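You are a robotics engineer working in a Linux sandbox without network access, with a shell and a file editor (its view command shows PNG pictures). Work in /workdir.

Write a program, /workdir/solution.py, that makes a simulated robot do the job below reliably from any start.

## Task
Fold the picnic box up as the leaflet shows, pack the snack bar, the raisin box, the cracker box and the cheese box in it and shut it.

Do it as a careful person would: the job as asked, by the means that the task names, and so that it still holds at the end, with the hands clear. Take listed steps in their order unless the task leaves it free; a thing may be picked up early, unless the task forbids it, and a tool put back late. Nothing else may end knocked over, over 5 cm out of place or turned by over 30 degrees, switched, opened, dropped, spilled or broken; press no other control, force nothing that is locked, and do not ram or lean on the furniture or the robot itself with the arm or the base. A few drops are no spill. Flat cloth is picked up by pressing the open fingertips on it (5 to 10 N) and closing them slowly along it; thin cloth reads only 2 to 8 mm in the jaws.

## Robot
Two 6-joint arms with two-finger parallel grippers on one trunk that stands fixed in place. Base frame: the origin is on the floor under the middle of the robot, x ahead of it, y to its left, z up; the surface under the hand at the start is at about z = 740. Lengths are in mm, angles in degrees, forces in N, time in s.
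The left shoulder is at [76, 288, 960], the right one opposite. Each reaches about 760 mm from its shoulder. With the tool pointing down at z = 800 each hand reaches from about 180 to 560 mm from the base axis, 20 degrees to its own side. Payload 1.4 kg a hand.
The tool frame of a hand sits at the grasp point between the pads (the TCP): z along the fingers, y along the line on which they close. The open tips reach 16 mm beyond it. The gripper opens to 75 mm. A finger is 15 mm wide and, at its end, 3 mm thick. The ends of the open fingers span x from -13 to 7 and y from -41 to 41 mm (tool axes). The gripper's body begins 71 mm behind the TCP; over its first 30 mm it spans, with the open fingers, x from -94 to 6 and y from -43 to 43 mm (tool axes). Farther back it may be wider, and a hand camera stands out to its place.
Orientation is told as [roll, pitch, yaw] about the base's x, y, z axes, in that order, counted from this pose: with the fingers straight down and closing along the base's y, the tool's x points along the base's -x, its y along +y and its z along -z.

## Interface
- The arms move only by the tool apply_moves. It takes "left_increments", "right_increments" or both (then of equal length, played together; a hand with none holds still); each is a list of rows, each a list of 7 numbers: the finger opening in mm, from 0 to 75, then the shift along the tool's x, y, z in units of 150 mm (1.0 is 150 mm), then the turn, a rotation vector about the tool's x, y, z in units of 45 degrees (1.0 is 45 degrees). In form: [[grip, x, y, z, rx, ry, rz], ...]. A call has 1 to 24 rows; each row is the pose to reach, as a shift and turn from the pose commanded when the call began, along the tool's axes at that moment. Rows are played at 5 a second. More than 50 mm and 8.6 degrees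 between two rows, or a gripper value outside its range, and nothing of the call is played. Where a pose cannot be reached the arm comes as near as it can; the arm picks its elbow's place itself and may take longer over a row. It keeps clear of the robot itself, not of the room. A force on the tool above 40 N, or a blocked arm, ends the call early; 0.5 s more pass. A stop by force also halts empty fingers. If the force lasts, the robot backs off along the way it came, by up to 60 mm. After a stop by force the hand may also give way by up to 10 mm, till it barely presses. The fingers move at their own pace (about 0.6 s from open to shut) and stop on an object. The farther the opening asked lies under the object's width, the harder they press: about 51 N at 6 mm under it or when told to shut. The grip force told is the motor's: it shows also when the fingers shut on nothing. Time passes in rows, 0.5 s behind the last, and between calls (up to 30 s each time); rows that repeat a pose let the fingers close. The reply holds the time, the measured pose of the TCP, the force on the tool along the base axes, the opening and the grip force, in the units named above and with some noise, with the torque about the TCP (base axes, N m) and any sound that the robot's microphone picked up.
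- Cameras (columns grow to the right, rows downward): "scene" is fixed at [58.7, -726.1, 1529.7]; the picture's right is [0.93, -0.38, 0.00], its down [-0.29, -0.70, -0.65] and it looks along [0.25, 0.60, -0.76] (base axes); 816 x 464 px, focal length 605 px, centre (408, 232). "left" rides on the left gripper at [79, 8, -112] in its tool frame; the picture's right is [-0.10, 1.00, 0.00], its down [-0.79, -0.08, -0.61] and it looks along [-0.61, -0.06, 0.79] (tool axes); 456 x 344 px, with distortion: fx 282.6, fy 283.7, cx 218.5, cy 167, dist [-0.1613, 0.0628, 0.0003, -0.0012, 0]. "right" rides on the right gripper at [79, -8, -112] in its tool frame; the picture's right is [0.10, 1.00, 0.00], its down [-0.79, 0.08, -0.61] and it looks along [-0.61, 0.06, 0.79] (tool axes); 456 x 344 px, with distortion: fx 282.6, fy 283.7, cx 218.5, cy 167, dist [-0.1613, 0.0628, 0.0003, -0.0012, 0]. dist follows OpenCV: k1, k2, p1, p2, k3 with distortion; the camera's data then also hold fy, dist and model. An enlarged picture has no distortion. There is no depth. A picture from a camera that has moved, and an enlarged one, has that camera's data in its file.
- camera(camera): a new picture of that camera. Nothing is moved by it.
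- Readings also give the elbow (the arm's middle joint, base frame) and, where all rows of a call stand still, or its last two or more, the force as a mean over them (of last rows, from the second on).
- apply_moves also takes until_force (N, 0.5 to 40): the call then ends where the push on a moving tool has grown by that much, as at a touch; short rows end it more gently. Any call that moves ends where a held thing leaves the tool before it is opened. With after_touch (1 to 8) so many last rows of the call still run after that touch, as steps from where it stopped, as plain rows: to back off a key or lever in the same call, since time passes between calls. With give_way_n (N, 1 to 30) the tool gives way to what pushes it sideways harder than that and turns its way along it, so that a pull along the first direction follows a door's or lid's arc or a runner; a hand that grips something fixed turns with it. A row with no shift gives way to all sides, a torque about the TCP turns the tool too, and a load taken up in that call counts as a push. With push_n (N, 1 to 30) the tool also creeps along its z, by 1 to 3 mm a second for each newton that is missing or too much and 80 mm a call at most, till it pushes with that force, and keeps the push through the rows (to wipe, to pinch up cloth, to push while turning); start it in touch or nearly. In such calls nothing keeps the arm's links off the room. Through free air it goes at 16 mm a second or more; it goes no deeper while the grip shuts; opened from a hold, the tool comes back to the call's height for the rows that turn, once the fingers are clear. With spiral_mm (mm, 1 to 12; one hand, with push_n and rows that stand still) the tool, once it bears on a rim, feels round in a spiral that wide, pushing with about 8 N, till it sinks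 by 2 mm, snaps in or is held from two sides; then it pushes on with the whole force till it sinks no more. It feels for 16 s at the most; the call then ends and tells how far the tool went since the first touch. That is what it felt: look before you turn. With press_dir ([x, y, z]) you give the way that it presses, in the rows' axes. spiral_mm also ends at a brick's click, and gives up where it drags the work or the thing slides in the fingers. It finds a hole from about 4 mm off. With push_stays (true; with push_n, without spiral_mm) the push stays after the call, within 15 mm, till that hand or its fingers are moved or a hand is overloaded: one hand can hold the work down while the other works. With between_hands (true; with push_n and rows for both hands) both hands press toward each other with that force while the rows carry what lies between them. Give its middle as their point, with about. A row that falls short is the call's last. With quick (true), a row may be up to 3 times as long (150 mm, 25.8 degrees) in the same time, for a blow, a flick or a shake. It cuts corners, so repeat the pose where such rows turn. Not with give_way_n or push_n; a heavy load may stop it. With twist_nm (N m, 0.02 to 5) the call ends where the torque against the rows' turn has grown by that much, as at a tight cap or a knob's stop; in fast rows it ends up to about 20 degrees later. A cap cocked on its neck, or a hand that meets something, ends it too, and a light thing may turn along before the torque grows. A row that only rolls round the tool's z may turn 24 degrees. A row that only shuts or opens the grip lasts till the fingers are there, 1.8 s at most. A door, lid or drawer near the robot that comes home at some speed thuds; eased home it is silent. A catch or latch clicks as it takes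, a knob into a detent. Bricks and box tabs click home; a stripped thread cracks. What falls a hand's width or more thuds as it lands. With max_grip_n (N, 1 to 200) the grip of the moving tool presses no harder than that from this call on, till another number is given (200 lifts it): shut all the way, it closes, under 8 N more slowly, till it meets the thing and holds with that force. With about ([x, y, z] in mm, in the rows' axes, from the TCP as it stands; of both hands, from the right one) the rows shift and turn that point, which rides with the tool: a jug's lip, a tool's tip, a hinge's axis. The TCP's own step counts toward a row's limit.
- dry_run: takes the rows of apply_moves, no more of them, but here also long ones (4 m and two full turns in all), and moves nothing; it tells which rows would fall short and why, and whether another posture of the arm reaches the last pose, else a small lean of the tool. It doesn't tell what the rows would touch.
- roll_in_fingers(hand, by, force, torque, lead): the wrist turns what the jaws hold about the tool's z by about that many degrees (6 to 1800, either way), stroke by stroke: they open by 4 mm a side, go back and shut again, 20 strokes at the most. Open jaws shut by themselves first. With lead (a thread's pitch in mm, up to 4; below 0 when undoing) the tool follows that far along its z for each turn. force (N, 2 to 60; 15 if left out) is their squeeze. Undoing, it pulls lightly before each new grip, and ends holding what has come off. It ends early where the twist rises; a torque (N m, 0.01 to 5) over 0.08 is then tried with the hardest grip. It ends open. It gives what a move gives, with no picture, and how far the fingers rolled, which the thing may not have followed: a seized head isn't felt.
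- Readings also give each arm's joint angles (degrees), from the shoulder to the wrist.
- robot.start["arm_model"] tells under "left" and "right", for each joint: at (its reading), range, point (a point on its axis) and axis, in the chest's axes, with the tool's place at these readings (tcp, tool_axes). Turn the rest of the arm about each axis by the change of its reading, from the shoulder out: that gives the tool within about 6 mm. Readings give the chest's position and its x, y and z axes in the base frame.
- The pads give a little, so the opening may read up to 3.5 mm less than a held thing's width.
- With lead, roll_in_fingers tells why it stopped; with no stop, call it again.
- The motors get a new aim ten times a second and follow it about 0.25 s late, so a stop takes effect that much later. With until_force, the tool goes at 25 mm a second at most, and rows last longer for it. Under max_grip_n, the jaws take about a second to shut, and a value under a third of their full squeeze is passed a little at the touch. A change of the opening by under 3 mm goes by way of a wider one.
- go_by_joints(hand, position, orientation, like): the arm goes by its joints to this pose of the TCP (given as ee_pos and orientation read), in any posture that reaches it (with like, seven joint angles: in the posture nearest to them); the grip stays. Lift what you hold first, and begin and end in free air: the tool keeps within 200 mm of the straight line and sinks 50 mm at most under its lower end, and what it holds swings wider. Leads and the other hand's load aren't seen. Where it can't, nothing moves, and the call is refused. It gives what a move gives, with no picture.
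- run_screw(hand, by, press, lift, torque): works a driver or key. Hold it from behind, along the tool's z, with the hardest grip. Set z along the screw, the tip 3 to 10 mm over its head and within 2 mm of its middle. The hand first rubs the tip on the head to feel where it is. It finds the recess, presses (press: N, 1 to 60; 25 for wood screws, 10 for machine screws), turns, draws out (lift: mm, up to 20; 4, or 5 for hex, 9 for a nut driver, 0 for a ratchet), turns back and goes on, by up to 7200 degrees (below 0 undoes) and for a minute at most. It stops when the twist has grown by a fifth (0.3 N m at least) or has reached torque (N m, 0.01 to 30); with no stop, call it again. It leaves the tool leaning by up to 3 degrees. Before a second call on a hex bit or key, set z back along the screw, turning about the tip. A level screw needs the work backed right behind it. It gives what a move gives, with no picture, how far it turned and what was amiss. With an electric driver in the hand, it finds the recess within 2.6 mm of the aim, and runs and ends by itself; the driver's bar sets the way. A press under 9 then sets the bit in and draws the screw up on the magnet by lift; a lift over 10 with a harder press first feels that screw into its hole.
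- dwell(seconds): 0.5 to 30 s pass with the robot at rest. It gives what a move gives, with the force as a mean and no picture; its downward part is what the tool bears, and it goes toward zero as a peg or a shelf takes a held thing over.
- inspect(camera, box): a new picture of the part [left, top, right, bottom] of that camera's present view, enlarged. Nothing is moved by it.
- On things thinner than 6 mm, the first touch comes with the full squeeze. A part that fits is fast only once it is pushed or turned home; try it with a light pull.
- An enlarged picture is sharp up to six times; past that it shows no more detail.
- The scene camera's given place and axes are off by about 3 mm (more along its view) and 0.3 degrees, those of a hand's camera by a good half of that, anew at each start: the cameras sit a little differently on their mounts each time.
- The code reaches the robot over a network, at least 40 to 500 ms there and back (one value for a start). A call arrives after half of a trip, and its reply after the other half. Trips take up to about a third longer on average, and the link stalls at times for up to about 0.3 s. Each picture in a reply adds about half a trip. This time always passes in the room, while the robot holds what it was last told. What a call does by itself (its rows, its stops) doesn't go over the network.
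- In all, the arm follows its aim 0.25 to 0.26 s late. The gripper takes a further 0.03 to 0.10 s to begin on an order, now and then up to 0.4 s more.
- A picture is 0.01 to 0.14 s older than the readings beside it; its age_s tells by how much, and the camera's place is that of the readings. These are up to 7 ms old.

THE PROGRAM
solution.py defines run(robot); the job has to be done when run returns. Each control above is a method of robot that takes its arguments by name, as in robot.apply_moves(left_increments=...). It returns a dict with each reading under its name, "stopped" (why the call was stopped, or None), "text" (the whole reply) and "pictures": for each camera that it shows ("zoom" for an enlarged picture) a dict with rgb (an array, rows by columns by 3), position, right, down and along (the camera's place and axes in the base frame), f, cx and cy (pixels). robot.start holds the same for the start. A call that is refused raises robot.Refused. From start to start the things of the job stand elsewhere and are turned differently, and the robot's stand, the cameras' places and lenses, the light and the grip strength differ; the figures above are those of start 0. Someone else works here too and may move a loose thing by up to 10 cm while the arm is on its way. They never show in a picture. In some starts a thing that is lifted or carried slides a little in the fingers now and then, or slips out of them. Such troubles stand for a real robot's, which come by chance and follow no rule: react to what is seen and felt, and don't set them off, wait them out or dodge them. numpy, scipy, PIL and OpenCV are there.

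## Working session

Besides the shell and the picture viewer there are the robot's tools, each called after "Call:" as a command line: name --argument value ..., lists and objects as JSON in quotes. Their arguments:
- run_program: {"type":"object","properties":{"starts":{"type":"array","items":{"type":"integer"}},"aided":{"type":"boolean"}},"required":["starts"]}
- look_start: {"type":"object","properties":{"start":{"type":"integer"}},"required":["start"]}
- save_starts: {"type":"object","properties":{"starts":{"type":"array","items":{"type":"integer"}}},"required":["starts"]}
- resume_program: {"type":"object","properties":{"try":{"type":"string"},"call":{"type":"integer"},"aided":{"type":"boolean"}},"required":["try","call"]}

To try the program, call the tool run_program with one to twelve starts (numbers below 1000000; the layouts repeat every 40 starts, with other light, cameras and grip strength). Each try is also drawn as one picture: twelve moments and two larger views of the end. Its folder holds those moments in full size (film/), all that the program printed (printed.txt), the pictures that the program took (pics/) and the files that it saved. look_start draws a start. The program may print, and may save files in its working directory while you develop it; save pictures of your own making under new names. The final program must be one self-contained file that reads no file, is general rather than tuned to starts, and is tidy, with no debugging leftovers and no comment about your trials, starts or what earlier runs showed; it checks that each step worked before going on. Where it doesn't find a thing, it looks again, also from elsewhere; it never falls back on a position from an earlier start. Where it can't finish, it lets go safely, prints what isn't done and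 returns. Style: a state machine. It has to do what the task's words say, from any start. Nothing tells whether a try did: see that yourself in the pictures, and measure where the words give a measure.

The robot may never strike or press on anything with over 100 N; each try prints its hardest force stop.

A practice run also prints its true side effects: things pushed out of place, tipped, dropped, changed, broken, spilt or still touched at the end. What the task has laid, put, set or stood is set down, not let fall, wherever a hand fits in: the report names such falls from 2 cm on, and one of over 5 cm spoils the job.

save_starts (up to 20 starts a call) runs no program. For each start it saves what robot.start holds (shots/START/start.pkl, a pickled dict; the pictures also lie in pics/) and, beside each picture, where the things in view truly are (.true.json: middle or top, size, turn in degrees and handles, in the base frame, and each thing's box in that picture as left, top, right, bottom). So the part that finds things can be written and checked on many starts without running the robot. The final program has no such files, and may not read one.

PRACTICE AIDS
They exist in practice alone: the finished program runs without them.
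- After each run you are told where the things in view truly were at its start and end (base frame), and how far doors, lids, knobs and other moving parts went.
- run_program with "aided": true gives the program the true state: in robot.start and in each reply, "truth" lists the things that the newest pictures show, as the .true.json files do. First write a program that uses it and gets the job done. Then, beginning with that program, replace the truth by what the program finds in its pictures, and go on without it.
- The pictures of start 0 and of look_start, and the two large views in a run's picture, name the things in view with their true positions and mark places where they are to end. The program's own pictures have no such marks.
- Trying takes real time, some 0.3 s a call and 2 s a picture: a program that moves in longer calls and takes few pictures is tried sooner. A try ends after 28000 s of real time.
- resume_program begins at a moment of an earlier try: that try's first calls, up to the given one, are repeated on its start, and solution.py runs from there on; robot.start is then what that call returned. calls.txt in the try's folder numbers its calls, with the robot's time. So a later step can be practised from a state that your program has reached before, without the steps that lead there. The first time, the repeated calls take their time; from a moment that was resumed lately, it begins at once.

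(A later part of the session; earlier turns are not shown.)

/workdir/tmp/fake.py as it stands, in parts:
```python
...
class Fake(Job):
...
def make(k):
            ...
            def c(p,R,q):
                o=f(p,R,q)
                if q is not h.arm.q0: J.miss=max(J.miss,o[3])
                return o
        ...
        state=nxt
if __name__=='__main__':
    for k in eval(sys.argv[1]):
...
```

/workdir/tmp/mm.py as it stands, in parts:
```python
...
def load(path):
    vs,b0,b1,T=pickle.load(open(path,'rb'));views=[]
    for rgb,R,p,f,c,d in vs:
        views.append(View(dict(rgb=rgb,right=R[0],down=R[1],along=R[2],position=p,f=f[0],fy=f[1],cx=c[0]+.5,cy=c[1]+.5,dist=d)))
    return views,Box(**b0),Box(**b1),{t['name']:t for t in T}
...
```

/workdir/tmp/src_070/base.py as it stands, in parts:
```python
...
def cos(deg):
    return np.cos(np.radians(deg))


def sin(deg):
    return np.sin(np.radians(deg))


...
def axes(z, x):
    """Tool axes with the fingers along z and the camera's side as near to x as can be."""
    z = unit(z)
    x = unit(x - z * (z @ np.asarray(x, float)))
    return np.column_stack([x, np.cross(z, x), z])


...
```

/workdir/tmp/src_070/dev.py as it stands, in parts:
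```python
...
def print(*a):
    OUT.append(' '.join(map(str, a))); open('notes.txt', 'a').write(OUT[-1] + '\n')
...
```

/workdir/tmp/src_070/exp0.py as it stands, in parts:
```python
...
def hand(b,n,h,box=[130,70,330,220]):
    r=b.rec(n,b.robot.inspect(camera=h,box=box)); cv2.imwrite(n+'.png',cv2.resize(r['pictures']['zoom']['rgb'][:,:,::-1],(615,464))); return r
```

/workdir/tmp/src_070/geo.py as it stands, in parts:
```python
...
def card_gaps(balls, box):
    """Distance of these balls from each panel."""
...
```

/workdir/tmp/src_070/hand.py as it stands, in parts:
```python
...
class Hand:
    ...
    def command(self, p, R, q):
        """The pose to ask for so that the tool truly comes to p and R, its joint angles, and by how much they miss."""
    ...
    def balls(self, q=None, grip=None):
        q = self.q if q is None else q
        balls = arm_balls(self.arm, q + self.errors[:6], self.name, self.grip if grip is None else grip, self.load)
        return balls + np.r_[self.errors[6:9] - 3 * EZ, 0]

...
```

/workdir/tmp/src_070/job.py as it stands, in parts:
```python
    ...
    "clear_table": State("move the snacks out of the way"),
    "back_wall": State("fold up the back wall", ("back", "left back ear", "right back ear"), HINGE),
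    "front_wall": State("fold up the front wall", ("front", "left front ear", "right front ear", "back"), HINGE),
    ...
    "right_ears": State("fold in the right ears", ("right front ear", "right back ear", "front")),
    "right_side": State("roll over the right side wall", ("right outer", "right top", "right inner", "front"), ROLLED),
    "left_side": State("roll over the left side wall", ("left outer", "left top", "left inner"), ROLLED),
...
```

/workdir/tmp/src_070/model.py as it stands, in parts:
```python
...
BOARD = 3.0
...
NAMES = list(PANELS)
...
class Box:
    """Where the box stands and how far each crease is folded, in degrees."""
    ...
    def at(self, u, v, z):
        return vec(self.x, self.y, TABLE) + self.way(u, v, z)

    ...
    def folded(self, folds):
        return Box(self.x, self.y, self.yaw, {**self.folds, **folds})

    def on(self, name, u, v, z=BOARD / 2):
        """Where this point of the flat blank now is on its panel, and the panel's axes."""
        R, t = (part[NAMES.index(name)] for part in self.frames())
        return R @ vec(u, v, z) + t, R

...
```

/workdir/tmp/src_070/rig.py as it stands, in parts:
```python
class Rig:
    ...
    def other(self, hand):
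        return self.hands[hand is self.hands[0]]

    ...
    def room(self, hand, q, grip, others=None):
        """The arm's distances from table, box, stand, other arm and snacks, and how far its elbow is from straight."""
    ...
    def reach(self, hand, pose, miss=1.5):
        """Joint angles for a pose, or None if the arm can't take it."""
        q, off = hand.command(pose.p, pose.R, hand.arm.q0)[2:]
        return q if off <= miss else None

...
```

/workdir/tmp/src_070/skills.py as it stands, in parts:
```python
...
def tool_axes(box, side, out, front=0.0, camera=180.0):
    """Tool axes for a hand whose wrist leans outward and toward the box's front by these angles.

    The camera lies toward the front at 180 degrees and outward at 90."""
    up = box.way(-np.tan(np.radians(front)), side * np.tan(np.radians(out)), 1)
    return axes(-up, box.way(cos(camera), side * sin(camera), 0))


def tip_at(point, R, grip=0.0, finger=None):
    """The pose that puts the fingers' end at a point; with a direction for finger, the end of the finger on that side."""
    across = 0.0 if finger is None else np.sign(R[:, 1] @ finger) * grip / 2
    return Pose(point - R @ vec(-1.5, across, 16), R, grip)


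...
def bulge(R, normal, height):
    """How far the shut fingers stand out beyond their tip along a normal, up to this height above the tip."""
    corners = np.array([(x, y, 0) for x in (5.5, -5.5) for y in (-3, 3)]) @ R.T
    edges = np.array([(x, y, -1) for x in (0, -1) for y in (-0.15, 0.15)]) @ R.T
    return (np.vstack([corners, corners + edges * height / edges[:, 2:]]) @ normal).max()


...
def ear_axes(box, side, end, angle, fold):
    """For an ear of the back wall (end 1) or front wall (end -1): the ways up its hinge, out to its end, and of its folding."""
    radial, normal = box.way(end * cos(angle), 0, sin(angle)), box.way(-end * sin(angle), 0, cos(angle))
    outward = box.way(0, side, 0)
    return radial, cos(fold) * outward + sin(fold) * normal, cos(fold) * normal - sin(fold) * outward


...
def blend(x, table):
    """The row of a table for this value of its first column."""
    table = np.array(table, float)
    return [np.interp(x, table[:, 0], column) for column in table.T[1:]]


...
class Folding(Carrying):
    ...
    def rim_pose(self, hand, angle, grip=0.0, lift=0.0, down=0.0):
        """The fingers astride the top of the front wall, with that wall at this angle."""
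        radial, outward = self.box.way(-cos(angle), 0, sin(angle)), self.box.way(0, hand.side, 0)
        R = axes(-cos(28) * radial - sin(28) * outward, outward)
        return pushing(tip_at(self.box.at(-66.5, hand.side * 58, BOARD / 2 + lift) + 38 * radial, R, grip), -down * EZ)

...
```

```bash
cd /workdir && cat tmp/e9.py; cat tmp/mm.py; for s in 63 67 62; do echo; echo "#### $s"; grep -n -A42 "== left_ears" runs/070_start$s/notes.txt | cut -c1-200 | head -48; done
```

```text
exec(open('/workdir/tmp/fake.py').read().split("if __name__")[0])
for pose in ((411,0,0),(385,15,8),(385,-15,-8),(438,15,-8),(438,-15,8),(411,30,8),(411,-30,8)):
  for i in (0,1):
    J=make(36);J.box=Box(*pose,{'back':82,'front':84,'left front ear':83,'right front ear':83});h=J.hands[i];o=J.other(h);o.q=J.reach(o,J.rim_pose(o,84),50);o.grip=0
    idx=[NAMES.index(n) for n in(h.name+' wing','lid','back')];m=np.full(5,999.);miss=0
    for a,c in [(-26,10)]+[(a,0) for a in range(-26,151,8)]:
        p=J.ear_pose(h,1,a,0,c);q,off=h.command(p.p,p.R,h.arm.q0)[2:];b=h.balls(q,0);r=J.room(h,q,0);miss=max(miss,off)
        m=np.minimum(m,[card_gaps(b,J.box)[idx].min(),(b[:33,2]-b[:33,3]).min()-740,r[2],r[3],r[5]])
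    print(pose,h.name,'wing/table/stand/arm/elbow',m.round(),'miss',round(miss,1))
"""offline re-measure: load(path) -> views, box before, box after, truth"""
import sys,os,pickle,json,time,glob
sys.path.insert(0,'/workdir/tmp')
from mont import mont
exec(''.join(open(f'/workdir/src/{n}.py').read() for n in('base','model','geo','view','hand','snack','rig','skills','job') if os.path.exists(f'/workdir/src/{n}.py')))
exec(open('/workdir/src/dev.py').read().split('class Dev')[0])
def load(path):
    vs,b0,b1,T=pickle.load(open(path,'rb'));views=[]
    for rgb,R,p,f,c,d in vs:
        views.append(View(dict(rgb=rgb,right=R[0],down=R[1],along=R[2],position=p,f=f[0],fy=f[1],cx=c[0]+.5,cy=c[1]+.5,dist=d)))
    return views,Box(**b0),Box(**b1),{t['name']:t for t in T}
def show(b): return (round(float(b.x),1),round(float(b.y),1),round(float(b.yaw),1),{short(k):round(float(v)) for k,v in b.folds.items()})
del print

#### 63
46:== left_ears 129 t 259.2
47-133 rim 2.4 tip [-122, 192, 46] d [-2, -1, -1] a 0 F [1, 0, -1] H 12 | 404 -1 -3 fr84 LFE-4 ba83 RBE-12
48-135 follow [400.5, -5.5, -3.1] tip [-32, 97, 44] d [-5, -5, 2] a 1 F [1, 0, 0] H 12 | 404 -1 -3 LFE110 fr84 LBE-20
49-137 creased tip [-45, 72, 41] d [-6, -3, 0] a 1 F [2, 0, -1] H 11 | 404 -1 -3 LFE156 fr84 LBE-20 ba83
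50-142 follow [400.1, -11.8, -4.5] tip [53, 139, 47] d [28, 31, 4] a 10 F [4, 17, 5] H 20 | 407 -9 -6 tilt 1 LBE31 LO-4 LT3 fr84 LW76 LFE89
51-144 creased tip [53, 71, 46] d [8, 1, 6] a 2 F [-2, 2, 1] H 21 | 411 -21 -9 LBE124 LFE89 fr84 LW41 ba90
52-147 measure 110 est 404.6 -26.4 -9.6 {'LFE': 83, 'LBE': 83} mis 0.044 | 411 -20 -9 fr84 LFE89 LW41 ba90 RBE-12
53-== right_ears 147 t 304.8
54-155 measure 219 est 405.2 -0.8 -0.2 {'fr': 72} mis 0.049 | 412 1 0 LW41 LFE89 LBE70
55-159 rim 2.4 tip [-118, -192, 48] d [1, 0, 0] a 0 F [1, 0, -1] H 10 | 408 -1 0 LFE89 fr83 LBE70 ba87
56-161 follow [405.7, 1.6, 0.1] tip [-32, -99, 43] d [-4, 3, 1] a 1 F [0, -2, 0] H 10 | 409 -1 1 RFE109 LFE89 fr83 RBE-12 LBE70
57-163 creased tip [-46, -72, 40] d [-7, 3, -1] a 1 F [2, 0, 0] H 10 | 408 -1 1 RFE156 LFE89 fr83 LBE70 RBE-12 ba87
58-168 follow [405.5, 1.7, 0.3] tip [29, -97, 46] d [1, 4, 3] a 1 F [-1, -2, -1] H 10 | 409 0 1 RBE108 LFE89 RFE89 fr83 RW11 ba91
59-170 creased tip [51, -69, 45] d [5, 1, 5] a 1 F [-2, -1, 2] H 11 | 409 0 1 RBE150 LFE89 fr83 ba78 RFE89 RW11
60-173 measure 77 est 405.3 -1.4 0.7 {'RFE': 83, 'RBE': 83} mis 0.032 | 409 0 1 LFE89 fr83 LBE70 RFE89 RW11 RBE86
61-== right_side 173 t 362.8
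62-175 measure 147 est 405.5 -3.7 0.8 {} mis 0.01 | 409 0 1 LFE89 fr83 LBE70 ba78
63-178 under tip [-21, -226, 27] d [1, -1, -1] a 0 F [0, -1, -2] H 15 | 409 -3 2 RI6 LFE89 fr83 RT6 RO12 LBE70 RFE89 RBE86
64-178 follow [406.1, -0.6, 1.3] tip [-23, -229, 27] d [1, -1, -1] a 0 F [0, -1, -2] H 15 | 409 -3 2 RI6 LFE89 fr83 RT6 RO12 LBE70 RFE89 RBE86
65-180 upright tip [-22, -111, 110] d [0, 2, 0] a 0 F [3, -1, -1] H 11 | 410 -2 2 RI6 LFE89 RT7 fr83 RFE89 RO86 RBE89 RW11 LBE70
66-181 follow [406.9, 0.2, 1.5] tip [-23, -229, 85] d [1, 1, 1] a 0 F [0, 0, 0] H 12 | 410 -2 2 LFE89 fr83 LBE70 RO40 RFE89 RBE86
67-183 nudged tip [49, -125, 141] d [2, 0, 2] a 0 F [5, 0, 0] H 12 | 410 -2 2 tilt 1 RW20 LFE89 fr84 RBE88 LBE70 RO40
68-186 measure 94 est 408.1 -5.1 1.2 {'ba': 96, 'RO': 41} mis 0.002 | 410 -2 2 LFE89 fr83 LBE70 RW11 RFE89 RO40
69-188 follow [407.4, 0.6, 1.9] tip [-20, -123, 104] d [3, -5, -5] a 2 F [0, -3, 0] H 10 | 412 0 3 RI-2 LFE89 fr83 RFE89 RO85 RBE88 RW65 LBE70
70-189 upright tip [-20, -116, 105] d [2, -4, -4] a 2 F [-2, -2, 0] H 14 | 412 0 3 LFE89 fr87 RFE90 RO89 RBE89 RW75 LBE70
71-   ! 190 stopped in row 19 (right hand): the held thing left the tool; the commanded pose is now th
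72-   ! 191 stopped in row 1 (right hand): the held thing left the tool; the commanded pose is now the
73-195 held tip [-23, -97, 53] d [-1, 1, 4] a 2 F [-1, -4, 19] H 14 | 413 3 3 RT9 RFE90 RI99 RO90 LFE89 fr87 RBE90 LBE70
74-   ! 196 stopped in row 6 (right hand): the force on the tool passed its limit at 51 N (the reading
75-196 trouble tip [-23, -88, 52] d [0, 0, 0] a 0 F [-1, -5, 20] H 3 | 413 3 3 RT12 RFE98 RI99 RO91 LFE89 fr87 RBE92 LBE70 RW52
76-Trying to roll over the right side wall: a move was cut short, stopped in row 6 (right hand): the force on the tool passed its limit at 51 N (the readings are from after the stop); the commanded po
77-== recover 196 t 414.0
78-206 measure 240 est 409.0 0.8 2.6 {'fr': 71, 'RO': 50, 'RT': 9, 'RI': 65} mis 0.061 | 413 2 3 RI57 RT16 RFE89 LFE89 RO51 LBE70 LW41
79-== right_side 206 t 430.8
80-210 rim 2.4 tip [121, -177, 144] d [-2, -3, -9] a 1 F [-4, 0, 0] H 14 | 412 1 3 LFE89 fr84 RW52 LBE70 RI57 RBE86 RT16
81-211 nudged tip [45, -126, 129] d [-2, -1, -10] a 1 F [4, 0, -1] H 15 | 412 0 3 LFE89 RW52 RI57 fr84 RT16 RBE86 RO51 LBE70
82-214 measure 76 est 406.8 1.4 3.5 {'ba': 63, 'RO': 49} mis 0.041 | 412 0 3 LFE89 fr84 RI57 RT16 LBE70 RFE89 RO51
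83-214 trouble tip [-55, -176, 132] d [-4, -1, -6] a 1 F [0, -1, 2] H 14 | 412 0 3 LFE89 fr84 RI57 RT16 LBE70 RFE89 RO51
84-Trying to roll over the right side wall: the back wall leans back too far.
85-== recover 214 t 462.0
86-224 measure 319 est 405.5 0.4 2.8 {'fr': 70, 'RO': 50, 'RT': 3, 'RI': 68} mis 0.046 | 409 1 3 RI57 RT16 RFE89 LFE89 RO51 LBE70 LW40
87-== right_side 224 t 477.1
88-228 rim 2.2 tip [120, -174, 144] d [-3, 0, -9] a 1 F [-4, 0, 0] H 12 | 407 -1 3 LFE89 fr84 RW47 LBE70 RI57 RBE86 RT16

#### 67
53:== left_ears 144 t 268.3
54-148 rim 2.3 tip [-121, 192, 45] d [-1, 0, -1] a 0 F [0, 0, 0] H 12 | 395 6 3 RFE-4 fr84 ba83 RBE-20
55-150 follow [399.6, 0.9, 2.6] tip [-32, 99, 45] d [-4, -3, 3] a 1 F [-2, 2, 0] H 12 | 395 6 3 LFE107 RFE-4 fr84 LBE-10 ba83
56-152 creased tip [-44, 73, 40] d [-6, -2, 0] a 1 F [1, 0, 0] H 12 | 395 6 3 LFE153 RFE-4 fr84 LBE-10 ba83
57-157 follow [398.8, -1.7, 2.1] tip [31, 104, 46] d [3, -1, 3] a 0 F [-2, 2, 0] H 13 | 397 2 2 LBE96 RFE-4 LFE87 fr84 LW31 ba91
58-159 creased tip [52, 69, 46] d [7, -1, 6] a 1 F [0, 1, 1] H 13 | 397 2 2 LBE146 RFE-4 fr84 LFE87 LW31 ba78
59-162 measure 86 est 398.5 -8.5 1.7 {'LFE': 83, 'LBE': 28} mis 0.049 | 397 2 2 RFE-4 fr84 LW31 LFE87 LBE83
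60-162 trouble tip [-36, 184, 137] d [1, 0, -1] a 0 F [-3, 0, -1] H 14 | 397 2 2 RFE-4 fr84 LW31 LFE87 LBE83
61-Trying to fold in the left ears: an ear does not stay in.
62-== recover 162 t 310.6
63-172 measure 242 est 397.9 -6.7 2.6 {'fr': 69, 'LFE': 83, 'LBE': 18} mis 0.042 | 393 -3 3 LW31 RFE-4 LFE87 LBE83
64:== left_ears 172 t 323.6
65-176 rim 2.3 tip [-121, 192, 44] d [0, 0, 0] a 0 F [0, 0, 0] H 14 | 393 -1 3 RFE-4 fr83 LFE87 ba78
66-178 follow [396.7, -6.9, 2.4] tip [-29, 95, 45] d [-3, -5, 3] a 1 F [-2, 1, 0] H 14 | 393 -1 3 LFE112 RFE-4 fr84 LBE83 LW31
67-180 creased tip [-45, 72, 41] d [-6, -3, 0] a 1 F [2, 0, 0] H 13 | 393 -1 3 LFE156 RFE-4 fr84 LBE83 ba78
68-185 follow [396.8, -6.7, 2.4] tip [28, 95, 47] d [0, -6, 5] a 1 F [0, 0, 2] H 12 | 394 -1 3 LBE106 RFE-4 LFE92 fr84 LW31 ba78
69-187 creased tip [50, 67, 46] d [4, -3, 5] a 1 F [-1, 1, 0] H 13 | 394 -1 3 LBE147 RFE-4 fr84 ba76 LFE92 LW31
70-190 measure 89 est 391.5 -16.9 2.4 {'LFE': 83, 'LBE': 13} mis 0.03 | 394 -1 3 RFE-4 fr84 LW31 LFE92 LBE87
71-190 trouble tip [-30, 188, 136] d [0, 0, -2] a 0 F [-3, 1, 0] H 13 | 394 -1 3 RFE-4 fr84 LW31 LFE92 LBE87
72-Trying to fold in the left ears: an ear does not stay in.
73-== recover 190 t 366.8
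74-200 measure 248 est 390.4 -14.9 3.2 {'fr': 68, 'LFE': 83, 'LBE': 63} mis 0.051 | 386 -10 3 LW31 LFE92 RFE-4 LBE87
75:== left_ears 200 t 379.9
76-204 rim 2.3 tip [-121, 193, 45] d [1, 0, 1] a 0 F [0, 0, -1] H 11 | 387 -8 3 RFE-4 fr84 LFE92 ba76
77-206 follow [390.1, -15.0, 3.1] tip [-30, 95, 45] d [-3, -5, 4] a 1 F [-2, 1, 0] H 11 | 387 -8 3 LFE115 RFE-4 fr84 LBE87 LW31
78-208 creased tip [-45, 72, 41] d [-6, -3, 0] a 1 F [1, 0, 0] H 11 | 387 -8 3 LFE157 RFE-4 fr84 LBE87 ba76
79-213 follow [390.1, -14.7, 3.1] tip [28, 95, 47] d [0, -6, 4] a 1 F [-2, 1, 0] H 11 | 387 -8 3 LBE107 RFE-4 LFE94 fr84 LW31 ba76
80-215 creased tip [49, 67, 46] d [4, -3, 5] a 1 F [-2, 1, 1] H 12 | 387 -8 3 LBE147 RFE-4 fr84 ba75 LFE94 LW31
81-218 measure 89 est 385.5 -23.2 2.9 {'LFE': 83, 'LBE': 13} mis 0.029 | 387 -8 3 RFE-4 fr84 LW31 LFE94 LBE88
82-218 trouble tip [-28, 186, 137] d [1, -1, -1] a 0 F [-3, 2, 0] H 12 | 387 -8 3 RFE-4 fr84 LW31 LFE94 LBE88
83-Trying to fold in the left ears: an ear does not stay in.
84-== recover 218 t 423.0
85-228 measure 245 est 383.9 -20.4 3.7 {'fr': 68, 'LFE': 83, 'LBE': 62} mis 0.053 | 380 -14 4 LW31 LFE94 RFE-4 LBE88
86:== left_ears 228 t 436.6
87-232 rim 2.3 tip [-40, 485, 143] d [1, 1, -1] a 0 F [-3, -1, 0] H 15 | 380 -13 4 RFE-4 fr84 ba76 RBE-18 LFE94
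88-239 measure 206 est 409.9 3.5 0.6 {'fr': 67} mis 0.041 | 406 8 1 LFE94 LW31 RFE-4 LBE88
89-243 rim 2.3 tip [-122, 192, 42] d [1, 0, 0] a 0 F [0, 0, 0] H 10 | 405 10 1 RFE-4 fr84 LFE94 ba76
90-245 follow [409.1, 1.2, 0.2] tip [-30, 98, 44] d [-3, -5, 2] a 1 F [0, 0, 0] H 10 | 405 10 1 LFE113 RFE-4 fr84 LBE88 LW31
91-247 creased tip [-45, 72, 40] d [-6, -3, -1] a 1 F [2, 0, 0] H 9 | 405 10 1 LFE156 RFE-4 fr84 LBE88 ba76
92-252 follow [409.3, 1.1, 0.1] tip [28, 97, 46] d [0, -5, 3] a 1 F [1, 1, 0] H 10 | 405 10 1 LBE108 RFE-4 LFE94 fr84 LW31 ba76
93-254 creased tip [50, 68, 45] d [4, -2, 5] a 1 F [0, 0, 2] H 8 | 405 10 1 LBE150 RFE-4 fr84 ba74 LFE94 LW31
94-257 measure 84 est 404.1 -5.7 0.4 {'LFE': 83, 'LBE': 18} mis 0.026 | 405 10 1 RFE-4 fr84 LFE94 LW31 LBE89
95-257 trouble tip [-36, 184, 137] d [0, 1, -1] a 0 F [-4, 2, 0] H 9 | 405 10 1 RFE-4 fr84 LFE94 LW31 LBE89
96-Trying to fold in the left ears: an ear does not stay in.
97-== recover 257 t 497.6
98-267 measure 253 est 401.5 -4.5 1.1 {'fr': 66, 'LFE': 83, 'LBE': 68} mis 0.052 | 399 2 1 LFE94 RFE-4 LW31 LBE89
99:== left_ears 267 t 511.7
100-271 rim 2.3 tip [-122, 192, 42] d [0, 0, 0] a 0 F [0, 0, 0] H 10 | 397 3 1 RFE-4 fr83 LFE94 RBE-17

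#### 62
54:== left_ears 147 t 291.4
55-151 rim 2.3 tip [-121, 193, 46] d [-1, 0, 0] a 0 F [1, 0, 0] H 12 | 404 -2 -3 fr84 LFE-4 ba84 RBE-11
56-153 follow [400.6, -4.4, -2.7] tip [-29, 98, 43] d [-3, -4, 1] a 0 F [-1, 2, 0] H 11 | 404 -2 -3 LFE108 fr84 LBE-20 ba84
57-155 creased tip [-44, 73, 41] d [-5, -2, 0] a 1 F [1, 0, -1] H 11 | 404 -2 -3 LFE154 fr84 LBE-20 ba84
58-160 follow [399.5, -10.9, -4.1] tip [55, 139, 45] d [29, 30, 3] a 10 F [6, 16, 2] H 21 | 405 -10 -5 tilt 1 LBE30 LO-4 LT3 fr84 LW75 LFE88
59-162 creased tip [54, 71, 45] d [9, 1, 6] a 2 F [0, 1, 1] H 21 | 410 -24 -10 LBE120 LFE88 fr85 LW43 ba90
60-165 measure 119 est 404.0 -23.4 -8.7 {'LFE': 83, 'LBE': 83} mis 0.064 | 409 -21 -9 fr84 LFE88 LW43 ba89 RBE-11
61-== right_ears 165 t 336.1
62-172 rim 2.3 tip [-110, -193, 58] d [1, -1, 0] a 0 F [0, 0, 0] H 11 | 406 -24 -8 LFE88 fr83 LBE67 LW42 ba88
63-174 follow [404.1, -22.9, -8.4] tip [-31, -97, 43] d [-3, 4, 1] a 1 F [-1, -2, 1] H 11 | 406 -24 -8 RFE107 LFE88 fr84 RBE-11 LBE67
64-176 creased tip [-45, -73, 41] d [-6, 2, 0] a 1 F [0, -1, 0] H 11 | 406 -24 -8 RFE153 LFE88 fr84 LBE67 RBE-11 ba88
65-181 follow [404.0, -23.0, -8.4] tip [28, -98, 44] d [1, 4, 3] a 1 F [-3, -3, 2] H 10 | 406 -24 -8 RBE104 LFE88 RFE87 fr84 LBE67 ba91
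66-183 creased tip [50, -69, 45] d [6, 1, 5] a 1 F [-1, -1, 2] H 11 | 406 -24 -8 RBE149 LFE88 fr84 RFE87 ba78 LBE67
67-186 measure 68 est 404.8 -29.5 -8.2 {'RFE': 83, 'RBE': 83} mis 0.009 | 406 -24 -8 LFE88 fr84 LBE67 RFE87 ba78
68-== right_side 186 t 383.7
69-188 measure 144 est 403.3 -28.3 -8.0 {} mis 0.016 | 406 -24 -8 LFE88 fr84 LBE67 ba78
70-191 under tip [-21, -226, 27] d [1, 0, -2] a 0 F [1, -3, -2] H 13 | 406 -28 -7 RI6 LFE88 fr84 RT6 RO11 LBE67 RFE87 RBE85
71-191 follow [403.9, -27.7, -7.7] tip [-23, -226, 27] d [1, 0, -2] a 0 F [1, -3, -2] H 13 | 406 -28 -7 RI6 LFE88 fr84 RT6 RO11 LBE67 RFE87 RBE85
72-193 upright tip [-23, -111, 110] d [-1, 1, 1] a 0 F [-1, -1, 0] H 11 | 406 -28 -7 RI6 LFE88 RT7 fr84 RFE89 RO84 RBE88 LBE67
73-194 follow [403.2, -28.2, -7.8] tip [-21, -228, 85] d [0, 1, 1] a 0 F [-2, 1, 0] H 12 | 406 -28 -7 LFE88 fr84 LBE67 RO39 RFE87 RBE85
74-196 nudged tip [52, -126, 142] d [5, -1, 3] a 1 F [4, -1, 0] H 12 | 406 -28 -7 tilt 2 RW11 LFE88 fr85 RBE88 LBE67 RO38
75-199 measure 80 est 399.6 -27.3 -6.6 {'ba': 90, 'RO': 38} mis 0.001 | 406 -28 -7 LFE88 fr84 LBE67 LW42 ba91
76-201 follow [403.3, -28.3, -7.8] tip [-24, -111, 110] d [-1, 1, 1] a 0 F [3, -1, -1] H 12 | 406 -28 -7 RI3 LFE88 RT4 fr84 RFE89 RO86 RBE89 LBE67
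77-202 upright tip [-24, -111, 110] d [-2, 2, 1] a 0 F [1, -1, 0] H 12 | 406 -28 -7 RI3 LFE88 RT4 fr88 RFE89 RO87 RBE89 LBE67
78-204 held tip [-23, -103, 45] d [-1, -6, -4] a 1 F [0, 3, 4] H 13 | 406 -28 -7 RFE89 RT88 RO87 RI45 LFE88 RBE89 fr88 LBE67
79-205 tab 89.0 98.1 57.1 [74.7  6.3] open 32.0 0.5 [-2, 0, 3]
80-206 squeezed -103.4 tip [-21, -103, 18] d [1, 2, 0] a 0 F [3, 2, 0] H 14 | 407 -28 -7 RFE90 RO90 RI109 RT71 LFE88 RBE90 fr88 LBE67
81-206 tab 89.9 71.4 108.8 [101.9   3. ] open 8.6 53.9 [3, 2, 0]
82-   ! 207 click, click
83-207 tab 90.3 79.7 100.7 [101.9   2. ] open 9.0 31.4 [2, 1, 0]
84-210 tab 90.0 94.2 86.1 [101.7   0.3] open 3.5 0.1 [0, 1, 26]
85-211 follow [403.5, -28.6, -7.8] tip [-18, -100, 96] d [-1, 0, -1] a 0 F [0, 0, -1] H 15 | 407 -29 -7 LFE88 RT94 fr88 RFE90 RI86 RO90 RBE90 LBE67
86-217 measure 242 est 403.3 -28.5 -7.2 {'ba': 90, 'RO': 85} mis 0.046 | 407 -29 -7 LW42 LFE88 RT94 RFE90 RO90 LBE67 RI86
87-== left_side 217 t 450.4
88-221 rim 2.3 tip [-22, 264, 33] d [0, 0, 0] a 0 F [-2, 0, 1] H 15 | 407 -29 -7 RFE90 fr88 RI86 RT94 RO90 RBE90 ba90
89-222 measure 96 est 404.4 -30.0 -7.2 {} mis 0.001 | 407 -29 -7 RFE90 fr88 RI86 RT94 RO90 RBE90 ba90
90-225 under tip [-20, 226, 26] d [2, 0, -3] a 0 F [2, 2, -2] H 13 | 407 -30 -7 LI7 RFE90 fr88 LT8 RI86 RT94 RO90 LO9 RBE90 LFE88 LBE67
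91-225 follow [403.5, -32.2, -7.2] tip [-20, 228, 26] d [2, 0, -3] a 0 F [2, 2, -2] H 13 | 407 -30 -7 LI7 RFE90 fr88 LT8 RI86 RT94 RO90 LO9 RBE90 LFE88 LBE67
92-227 upright tip [-23, 109, 112] d [-1, -4, 2] a 1 F [-2, 1, 0] H 12 | 407 -30 -7 RFE90 fr88 RI86 RT93 RO90 LW42 LFE88 LBE67 RBE90 LO2 LT27
93-228 follow [403.6, -32.4, -7.3] tip [-20, 228, 85] d [2, -1, 1] a 0 F [-3, -1, 1] H 12 | 407 -30 -7 RFE90 fr88 RI86 RT93 RO90 LT27 RBE90 LO2 LFE88 LBE67
94-230 measure 124 est 402.7 -31.8 -7.4 {'ba': 84, 'LO': 9} mis 0.106 | 407 -30 -7 RFE90 fr88 RI86 RT93 RO90 RBE90 LFE88 LW42 ba85 LT27
95-230 trouble tip [-64, 167, 137] d [1, -2, -1] a 0 F [-3, 2, 0] H 10 | 407 -30 -7 RFE90 fr88 RI86 RT93 RO90 RBE90 LFE88 LW42 ba85 LT27
96-Trying to roll over the left side wall: it does not come off the table.
```

```bash
cd /workdir && cat tmp/fake.py | head -50; cat > tmp/e10.py <<'E'
exec(open('/workdir/tmp/fake.py').read().split("if __name__")[0])
def ear_pose(self, hand, lean, angle, r=36, s=43, clear=0.0):
    R = tool_axes(self.box, hand.side, *lean)
    radial, along, normal = ear_axes(self.box, hand.side, 1, self.box.folds['back'], angle)
    point = self.box.at(66.5, hand.side * 105, BOARD / 2) + r * radial + s * along
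    return tip_at(point - (bulge(R, normal, 13) + 1.5 + clear) * normal, R)
J=make(36);J.box=Box(411,0,0,{'back':84,'front':84,'left front ear':83,'right front ear':83});h=J.hands[0];o=J.other(h);o.q=J.reach(o,J.rim_pose(o,84),50);o.grip=0
idx=[NAMES.index(n) for n in(h.name+' wing','lid','back')]
def ev(lean,a,**k):
    p=ear_pose(J,h,lean,a,**k);q,off=h.command(p.p,p.R,h.arm.q0)[2:];b=h.balls(q,0);r=J.room(h,q,0)
    return np.r_[card_gaps(b,J.box)[idx],(b[:33,2]-b[:33,3]).min()-740,r[2],r[3],r[5],off,np.minimum(q-h.arm.lo,h.arm.hi-q).min()],q
if __name__=='__main__':
  for name,tab in (('old',((0,55,28,88),(60,50,26,84),(150,47,28,75))),('new',((-25,57,20,150),(15,56,24,143),(46,55,28,88),(62,50,26,84),(150,47,28,75)))):
    print(name)
    for a in (-26,-15,0,10,20,28,36,44,60,75,90,110,130,150):
        e,q=ev(blend(a,tab),a);print(a,e.round().astype(int),q.round().astype(int))
  print(h.arm.lo,h.arm.hi)
E
python3 tmp/e10.py
```

```text
"""kinematic dry run: fake.py starts [first_state]"""
import sys,os,pickle,json,time
exec(''.join(open(f'/workdir/src/{n}.py').read() for n in('base','model','geo','view','hand','snack','rig','skills','job') if os.path.exists(f'/workdir/src/{n}.py')))
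VERBOSE=os.environ.get('V')
sys.path.insert(0,'/workdir/tmp');from s1 import truth
search_box=lambda v,b,*a:b
search_folds=lambda v,b,*a:b
agreement=lambda *a:0
class FakeRobot:
    class Refused(Exception): pass
    def __init__(s,S): s.start=S; s.t=0; s.P={h:read_pose(S,h) for h in HANDS}; s.n=0; s.g={h:75. for h in HANDS}
    def reading(s):
        r={'stopped':None,'heard':'click'}
        for h in HANDS: r.update({h+'_ee_pos':s.P[h][0],h+'_orientation':Rot.from_matrix(s.P[h][1]@DOWN).as_euler('xyz',degrees=True),h+'_wrist_force':[0,0,0],h+'_wrist_torque':[0,0,0],h+'_opening':s.g[h],h+'_finger_force':0})
        return r
    def apply_moves(s,**k):
        for h in HANDS:
            rows=k.get(h+'_increments')
            if rows:
                p0,R0=s.P[h];a=(p0,R0);n=len(rows);assert n<=24
                for r in rows:
                    b=(p0+R0@np.array(r[1:4])*150,R0@expm(np.radians(np.array(r[4:])*45)));assert np.linalg.norm(b[0]-a[0])<50 and np.degrees(np.linalg.norm(logm(a[1].T@b[1])))<8.6;a=b
                s.P[h]=a;s.g[h]=r[0]
        s.t+=n*.2+.8;s.n+=1;return s.reading()
    def dwell(s,seconds): s.t+=seconds+.3;return s.reading()
class Fake(Job):
    def look(s,h,true=True): s.pics+=1;return None
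    def measure(s,*a,**k): pass
    def note(s,*a,**k):
        if os.environ.get('N'): print('      ',a[0],s.low.round(),round(s.miss,1),*sorted(s.hit));s.low=np.full(4,999.);s.miss=0;s.hit=set()
        if a[0] in('park','pack') and (a[2]<8 or VERBOSE): print('    ',a[0],a[1],round(a[2],1),*[np.round(x).astype(int) for x in a[3:] if x is not None])
    def zoom(s,*a): pass
    def tab(s,*a): pass
    def holds(s,h): return True
    def opening(s,h): return s.carried[0].width(square(s.carried[1][0])) if s.carried and h is s.worker else h.grip
    def find_snacks(s):
        global find_snack
        find_snack=lambda views,n,box,near=None: near.put(near.x,near.y,near.yaw) if near else None if os.environ.get('SCAN') and len(views)<11 else Snack(n,*s.T[n]['centre'][:2],s.T[n]['yaw'])
        super().find_snacks()
    def check_hold(s,*a): pass
    def tipshot(s,*a): pass
    def touch(s,h,p): s.move({h:[p]})
    def force(s,h): return -h.pose().push
    def play(s,rows,**o):
        n=max(len(r) for r in rows.values())
        for i in range(0,n,2):
            st={h:(rows[h][min(i,len(rows[h])-1)] if h in rows else (h.q,h.grip)) for h in s.hands}
            for h in rows:
                q,g=st[h];ob=s.other(h).balls(*st[s.other(h)]);r=s.room(h,q,g,ob);b=h.balls(q,g)
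                c=card_gaps(b,s.box);s.hit|={h.name[0]+':'+NAMES[j]+'%d'%(c[j]//3*3) for j in np.flatnonzero(c<0) if NAMES[j] in('lid','tuck','back','left wing','right wing')}
old
-26 [-11  33  31  37 231 168 109   0  33] [  7  41 113 -11  42 -83]
-15 [ -1  44  37  38 224 170 112   0  32] [  6  39 116 -11  42 -84]
0 [ 11  51  43  39 213 169 115   0  31] [  6  37 119 -12  41 -85]
10 [ 16  53  44  42 207 167 118   0  30] [  6  36 122 -12  42 -86]
20 [ 22  53  44  45 200 163 120   0  29] [  6  34 124 -13  43 -87]
28 [ 27  53  44  48 195 159 122   0  29] [  6  33 126 -13  44 -87]
36 [ 30  51  42  50 189 154 124   0  29] [  7  32 128 -14  45 -87]
44 [ 33  49  41  53 183 148 125   0  30] [  8  30 129 -15  46 -86]
60 [ 38  44  37  58 173 133 128   0  31] [ 10  28 132 -17  48 -85]
75 [ 41  39  34  61 163 118 131   0  32] [ 13  27 135 -20  51 -84]
90 [ 40  38  33  64 156 103 132   0  34] [ 16  27 136 -23  53 -82]
110 [ 37  36  31  68 152  86 131   0  34] [ 19  28 135 -25  56 -82]
130 [ 30  30  25  71 154  73 129   0  34] [ 22  29 133 -26  58 -82]
150 [ 23  21  15  71 160  66 126   0  34] [ 23  31 130 -25  60 -82]
new
-26 [ 31  55  50  46 234 236  81   0  31] [ 2 55 85 15 35  1]
-15 [ 38  54  47  45 239 235  86   0  31] [ 1 52 90 13 35 -2]
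0 [ 40  53  45  43 231 231  93   0  32] [ 1 49 97  9 36 -4]
10 [ 37  52  44  42 221 226  97   0  32] [  1  46 101   6  36  -5]
20 [ 24  51  42  34 220 219 103   0  33] [  2  42 107   2  37 -15]
28 [  9  48  40  24 232 198 111   0  35] [  4  38 115  -4  39 -33]
36 [ 17  48  40  25 208 170 118   0  36] [  5  34 122 -10  40 -56]
44 [ 33  48  40  38 184 153 125   0  37] [  7  32 129 -16  42 -79]
60 [ 39  44  37  56 172 134 128   0  31] [ 10  29 132 -17  48 -85]
75 [ 41  39  34  61 163 118 131   0  32] [ 13  27 135 -20  50 -84]
90 [ 40  38  33  64 156 103 132   0  34] [ 16  27 136 -23  53 -82]
110 [ 37  36  31  68 153  86 131   0  34] [ 19  28 135 -25  56 -82]
130 [ 30  30  25  71 154  73 129   0  34] [ 22  29 133 -26  58 -82]
150 [ 23  21  15  71 160  66 126   0  34] [ 23  31 130 -25  60 -82]
[-146.  -86.    4.  -86.    4. -116.] [171. 116. 173.  86. 176. 116.]
```

```bash
cd /workdir && cat > tmp/e11.py <<'E'
exec(open('/workdir/tmp/e10.py').read().split("if __name__=='__main__':\n  for")[0])
for lean in ((57,20,150),(60,20,165),(62,10,180),(60,20,180),(60,30,180),(65,20,165),(65,35,165),(60,35,150),(55,10,195)):
    print(lean)
    for a in (-26,0,20,40,60,75,90):
        e,q=ev(lean,a);print('  ',a,e.round().astype(int),q.round().astype(int))
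E
python3 tmp/e11.py
```

```text
(57, 20, 150)
   -26 [ 31  55  50  46 234 236  81   0  31] [ 2 55 85 15 35  1]
   0 [ 43  53  45  48 230 234  90   0  31] [ 0 51 94 14 35 -2]
   20 [ 37  50  42  50 210 224  97   0  31] [  0  47 101  10  35  -2]
   40 [ 28  47  39  51 194 211 102   0  31] [  1  44 106   7  35  -1]
   60 [ 19  43  36  52 182 197 106   0  32] [  3  42 110   2  36   2]
   75 [  9  39  32  53 176 186 108   0  32] [  5  41 112  -1  36   4]
   90 [  0  32  26  53 173 174 109   0  33] [  6  41 113  -4  37   7]
(60, 20, 165)
   -26 [ 37  57  52  43 226 246  78   0  28] [ 1 59 82 16 32 11]
   0 [ 45  53  45  45 225 237  87   0  27] [-1 54 91 15 31  8]
   20 [ 42  50  42  47 205 224  94   0  27] [-1 50 98 11 31  7]
   40 [ 37  47  39  48 190 212  99   0  27] [  0  48 103   8  31   9]
   60 [ 29  43  37  49 178 197 104   0  28] [  1  46 108   3  32  12]
   75 [ 20  39  33  50 172 186 107   0  29] [  3  45 111  -1  33  14]
   90 [ 11  32  28  50 169 176 108   0  29] [  5  44 112  -4  33  17]
(62, 10, 180)
   -26 [ 47  57  52  39 211 247  64   0  24] [ 1 66 68 33 28 10]
   0 [ 46  53  45  41 223 236  76   0  24] [-1 60 80 31 28  6]
   20 [ 43  51  42  43 213 224  83   0  24] [-1 57 87 28 28  6]
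   40 [ 40  47  39  44 199 212  89   0  24] [-1 54 93 23 28  7]
   60 [ 33  43  37  45 187 197  94   0  24] [ 1 51 98 18 28 10]
   75 [ 25  39  32  46 181 186  97   0  25] [  2  50 101  14  29  13]
   90 [ 15  31  26  46 178 176  99   0  25] [  4  49 103   9  29  17]
(60, 20, 180)
   -26 [ 40  57  53  42 224 238  77   0  28] [ 1 60 81 16 32 19]
   0 [ 46  53  45  44 224 237  86   0  27] [-1 55 90 15 31 15]
   20 [ 43  50  42  46 202 224  94   0  27] [-1 51 98 12 31 15]
   40 [ 40  47  39  47 188 212  99   0  27] [ -1  49 103   8  31  16]
   60 [ 33  43  37  48 176 197 104   0  28] [  1  47 108   3  32  19]
   75 [ 25  40  34  49 170 186 106   0  28] [  2  46 110  -1  32  22]
   90 [ 16  33  28  49 167 176 108   0  29] [  4  45 112  -4  33  25]
(60, 30, 180)
   -26 [ 34  59  54  40 232 227  87   0  30] [ 1 56 91  0 34 27]
   0 [ 46  55  47  42 217 237  96   0  29] [ -1  52 100  -1  33  24]
   20 [ 43  51  42  44 193 225 103   0  29] [ -1  48 107  -5  33  23]
   40 [ 41  47  39  46 177 212 108   0  29] [ -1  46 112  -8  33  25]
   60 [ 35  43  37  47 165 197 112   0  30] [  1  44 116 -13  34  27]
   75 [ 28  40  35  47 159 186 115   0  31] [  3  43 119 -16  35  30]
   90 [ 20  35  30  48 156 176 116   0  32] [  4  43 120 -19  36  32]
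(65, 20, 165)
   -26 [ 45  59  55  34 218 250  73   0  22] [ 0 63 77 18 26 12]
   0 [ 46  53  45  36 228 237  84   0  22] [-2 57 88 17 26  7]
   20 [ 44  51  42  38 207 224  91   0  22] [-2 54 95 13 26  7]
   40 [ 40  48  40  39 193 212  97   0  22] [ -1  51 101   9  26   8]
   60 [ 33  43  37  40 180 197 102   0  22] [  0  49 106   4  26  12]
   75 [ 25  40  34  41 174 186 104   0  23] [  2  48 108  -1  27  15]
   90 [ 15  33  28  41 172 176 106   0  24] [  4  47 110  -5  28  19]
(65, 35, 165)
   -26 [ 38  62  57  32 228 239  87   0  26] [ 1 58 91 -7 30 25]
   0 [ 48  55  48  35 220 241  96   0  24] [ -2  53 100  -7  28  21]
   20 [ 44  51  43  37 194 225 104   0  24] [ -2  49 108 -11  28  20]
   40 [ 41  48  40  38 178 212 110   0  25] [ -1  47 114 -15  29  22]
   60 [ 36  44  37  39 166 197 114   0  26] [  0  45 118 -20  30  24]
   75 [ 30  41  36  40 160 186 116   0  27] [  2  45 120 -24  31  27]
   90 [ 21  36  31  40 157 176 117   0  28] [  4  45 121 -27  32  30]
(60, 35, 150)
   -26 [ 29  58  52  31 240 231  94   0  32] [ 2 52 98 -9 36 12]
   0 [ 45  54  46  33 220 230 102   0  31] [  0  47 106 -10  35   9]
   20 [ 40  51  43  35 198 223 109   0  31] [  0  44 113 -13  35   9]
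   40 [ 33  47  39  37 180 210 114   0  31] [  1  42 118 -17  35  10]
   60 [ 27  43  37  38 168 196 118   0  32] [  2  40 122 -21  36  13]
   75 [ 21  40  35  38 162 184 120   0  34] [  4  39 124 -24  38  15]
   90 [ 10  35  31  39 159 171 121   0  35] [  6  39 125 -27  39  17]
(55, 10, 195)
   -26 [ 41  55  50  48 219 231  68   0  32] [ 1 63 72 32 36 19]
   0 [ 44  53  45  50 230 236  78   0  31] [ 0 57 82 30 35 16]
   20 [ 42  50  42  51 211 224  86   0  31] [ 0 54 90 26 35 16]
   40 [ 39  47  39  53 196 212  91   0  31] [ 0 51 95 22 35 17]
   60 [ 33  43  36  54 184 197  96   0  32] [  2  48 100  18  36  20]
   75 [ 25  39  32  54 178 187  98   0  32] [  3  47 102  15  36  22]
   90 [ 14  31  26  54 176 176 100   0  32] [  5  47 104  11  36  25]
```

```bash
cd /workdir && cat > tmp/ba.py <<'E'
import sys,pickle,glob,re,numpy as np
for run in sys.argv[1:]:
 for d in sorted(glob.glob('runs/%s_start*'%run)):
    L={n:r for n,name,r,qs in pickle.load(open(d+'/log.pkl','rb'))}
    lines=open(d+'/notes.txt').read().split('\n')
    i=[k for k,l in enumerate(lines) if l.startswith('== right_side')]
    if not i: continue
    n0=int(lines[i[0]].split()[2]); words={}
    for l in lines[i[0]+1:i[0]+16]:
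        w=l.split()
        if w and w[0].isdigit(): words.setdefault(int(w[0]),w[1][:4])
    out=[]
    for n in range(n0-8,n0+22):
        if n not in L: continue
        T={t['name'][11:]:t.get('now') for t in L[n].get('truth',[])}
        b=T.get('back wall')
        if b is not None or n in words: out.append(words.get(n,'')+('%d'%b if b is not None else '?'))
    print(d[5:],' '.join(out))
E
python3 tmp/ba.py 069 070; diff tmp/src_069/skills.py src/skills.py | grep -A14 -B3 "nudge" | head -60
```

```text
069_start44 82 82 82 82 rim82 meas82 81 81 unde80 80 upri? foll79 79 meas79 79 nudg86 87 87 foll87 upri87 87 held87
069_start46 81 81 81 81 81 meas81 81 unde? upri? foll? 78 meas78 78 nudg92 89 89 foll? upri? held? tab? sque? tab?
069_start47 72 72 72 72 72 meas72 unde? upri? foll? 73 meas73 73 nudg? 89 89 foll? upri? held? tab? sque? tab?
069_start48 81 82 82 82 82 82 meas82 81 unde? upri? foll? 79 meas79 79 nudg? 89 89 foll? upri? held? tab? sque? tab?
069_start50 81 81 81 81 81 meas81 81 unde? upri? foll? meas? 80 nudg? 90 90 foll? upri? held? tab88 sque? tab?
069_start51 81 81 82 82 82 82 82 meas82 82 unde81 81 upri? foll77 77 meas77 77 nudg92 88 88 foll85 upri85 86 held86 tab86 sque86 tab86
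069_start52 83 83 83 83 83 meas83 82 unde? upri? foll? meas? 81 nudg? 89 89 foll? upri?
069_start54 rim81 meas81 81 unde? upri? foll? meas? 79 nudg84 85 trou84 84
069_start55 83 83 83 meas83 82 unde? upri? foll? meas? 81 nudg92 90 90 foll? upri? held? tab? sque? tab?
069_start56 82 82 82 82 82 meas82 unde? upri? foll? meas? 78 nudg? 86 86 foll? upri? held? tab? sque? tab?
069_start58 81 81 81 meas81 81 unde? upri? foll80 meas? 80 nudg92 89 89 foll? upri? held? tab88 sque? tab?
070_start60 78 78 90 80 79 80 80 80 meas80 79 unde79 79 upri? foll79 79 nudg? 90 90 meas90 90 foll? upri? held? tab89 sque? tab?
070_start62 88 91 78 78 78 78 78 meas78 78 unde? upri? foll? 78 nudg? 90 90 meas90 90 foll? upri? held? tab89 sque? tab?
070_start63 90 78 78 78 meas78 78 unde? upri? foll? 78 nudg? 90 meas? foll? upri?
070_start65 78 78 78 meas78 78 unde? upri? foll78 78 nudg? 91 meas? 91 foll? upri? held? tab? sque? tab?
070_start68 78 78 78 78 78 meas78 78 unde? upri? foll? 78 nudg? 90 meas? 90 foll? upri? held? tab? sque? tab?
070_start69 79 78 78 78 78 meas78 78 unde? upri? foll? 79 nudg? 91 91 meas91 91 foll? upri? held? tab? sque? tab?
070_start70 78 78 90 78 78 78 78 78 meas78 78 78 unde78 78 upri? foll78 78 nudg? 90 90 meas90 90 foll? upri? held? tab88 sque? tab88
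070_start71 80 80 90 79 79 79 79 79 meas79 79 unde79 79 upri? foll79 79 nudg? 91 90 meas90 90 foll? upri? held? tab84
070_start72 79 79 79 79 79 meas79 79 unde? upri? foll? 79 nudg? 90 meas? 90 foll? upri?
070_start73 78 78 78 meas78 78 unde? upri? foll? 78 nudg? 90 meas? 90 foll? upri? held? tab89 sque? tab?
```

```bash
cd /workdir && cat > tmp/e12.py <<'E'
exec(open('/workdir/tmp/fake.py').read().split("if __name__")[0])
for slope,el,u,v in ((0.15,25,205,125),(0.35,25,155,84),(0.45,25,155,84),(0.45,35,155,84),(0.55,30,150,84)):
  print(slope,el,u,v)
  for pose in ((411,0,0),(385,15,8),(438,15,-8),(438,-15,8),(411,30,8)):
    J=make(36);J.box=Box(*pose,{'back':82,'front':84,'left front ear':83,'right front ear':83,'right back ear':83,'right outer':40});h=J.hands[1];o=J.other(h);o.q=J.reach(o,J.rim_pose(o,84),50);o.grip=0
    out=[]
    for a in (70,90):
        B=J.box.folded({'back':a});point,face=B.on('lid',u,h.side*v,-6)
        up, outward, inside = face[:, 0], h.side * face[:, 1], face[:, 2]
        p=tip_at(point, axes(-cos(el) * outward - sin(el) * up - slope * inside, -up))
        q,off=h.command(p.p,p.R,h.arm.q0)[2:];b=h.balls(q,0);r=J.room(h,q,0);c=card_gaps(b,B)
        out.append((np.r_[c[[NAMES.index(n) for n in('right wing','lid','right inner')]],r[0],r[5],off,np.minimum(q-h.arm.lo,h.arm.hi-q).min()].round().astype(int).tolist()))
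    print('  ',pose,out,q.round())
E
python3 tmp/e12.py
```

```text
0.15 25 205 125
   (411, 0, 0) [[-6, 29, 53, 100, 57, 0, 22], [-3, 30, 55, 104, 99, 0, 24]] [  4.  30. 103.  18.  28. -60.]
   (385, 15, 8) [[-5, 29, 54, 100, 41, 0, 14], [-3, 30, 56, 104, 92, 0, 22]] [  7.  34.  96.  31.  26. -70.]
   (438, 15, -8) [[-5, 28, 52, 100, 71, 0, 24], [-3, 28, 54, 104, 107, 0, 29]] [  6.  26. 111.   0.  33. -44.]
   (438, -15, 8) [[-6, 30, 51, 96, 0, 14, 0], [-3, 30, 57, 105, 69, 0, 21]] [  3.  47.  73.  50.  25. -80.]
   (411, 30, 8) [[-6, 29, 53, 100, 10, 1, 2], [-3, 30, 56, 105, 83, 0, 22]] [  9.  39.  87.  31.  26. -67.]
0.35 25 155 84
   (411, 0, 0) [[-12, -5, -4, 59, 90, 0, 31], [-10, -5, 1, 50, 117, 0, 35]] [ 12.  32. 121. -26.  39. -32.]
   (385, 15, 8) [[-12, -5, -3, 60, 84, 0, 29], [-10, -4, 1, 50, 113, 0, 31]] [ 14.  33. 117. -19.  35. -38.]
   (438, 15, -8) [[-12, -6, -5, 60, 95, 0, 37], [-11, -5, 0, 50, 119, 0, 44]] [ 14.  32. 123. -34.  48. -23.]
   (438, -15, 8) [[-12, -4, -3, 60, 61, 0, 27], [-10, -4, 1, 51, 98, 0, 28]] [  9.  41. 102.  -5.  32. -45.]
   (411, 30, 8) [[-12, -5, -4, 60, 74, 0, 30], [-10, -4, 1, 51, 105, 0, 32]] [ 15.  38. 109. -16.  36. -36.]
0.45 25 155 84
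   (411, 0, 0) [[-12, -6, -10, 62, 96, 0, 36], [-12, -6, -1, 47, 122, 0, 40]] [ 13.  31. 126. -35.  44. -25.]
   (385, 15, 8) [[-12, -6, -9, 62, 91, 0, 33], [-12, -6, 0, 48, 119, 0, 36]] [ 15.  32. 123. -29.  40. -30.]
   (438, 15, -8) [[-12, -6, -11, 62, 100, 0, 42], [-12, -6, -1, 47, 123, 0, 45]] [ 15.  32. 127. -41.  53. -18.]
   (438, -15, 8) [[-12, -5, -9, 63, 72, 0, 31], [-12, -5, -1, 49, 104, 0, 31]] [  9.  39. 108. -17.  35. -36.]
   (411, 30, 8) [[-12, -6, -9, 62, 81, 0, 34], [-12, -6, -1, 48, 111, 0, 36]] [ 16.  36. 115. -26.  40. -29.]
0.45 35 155 84
   (411, 0, 0) [[-12, -6, 2, 86, 87, 0, 43], [-11, -6, -9, 71, 117, 0, 48]] [ 15.  28. 121. -19.  52. -28.]
   (385, 15, 8) [[-12, -6, 2, 86, 82, 0, 41], [-11, -6, -8, 71, 114, 0, 44]] [ 18.  29. 118. -14.  48. -33.]
   (438, 15, -8) [[-12, -6, 2, 86, 90, 0, 47], [-10, -6, -10, 71, 117, 0, 52]] [ 18.  29. 121. -24.  60. -20.]
   (438, -15, 8) [[-12, -6, 4, 87, 61, 0, 39], [-11, -6, -7, 72, 100, 0, 40]] [ 12.  36. 104.  -3.  44. -39.]
   (411, 30, 8) [[-12, -6, 3, 87, 71, 0, 41], [-11, -6, -8, 72, 106, 0, 45]] [ 19.  34. 110. -11.  49. -32.]
0.55 30 150 84
   (411, 0, 0) [[-11, -6, -14, 70, 98, 0, 43], [-11, -6, -7, 51, 123, 0, 46]] [ 15.  30. 127. -35.  52. -22.]
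   (385, 15, 8) [[-11, -6, -13, 70, 94, 0, 41], [-11, -6, -7, 51, 121, 0, 44]] [ 17.  30. 125. -31.  48. -26.]
   (438, 15, -8) [[-11, -6, -14, 70, 100, 0, 49], [-11, -6, -8, 51, 123, 0, 46]] [ 18.  30. 127. -40.  62. -15.]
   (438, -15, 8) [[-10, -6, -12, 71, 76, 0, 38], [-11, -6, -7, 52, 108, 0, 39]] [ 11.  37. 112. -20.  43. -31.]
   (411, 30, 8) [[-10, -6, -13, 71, 84, 0, 41], [-11, -6, -8, 52, 113, 0, 45]] [ 18.  35. 117. -28.  49. -25.]
```

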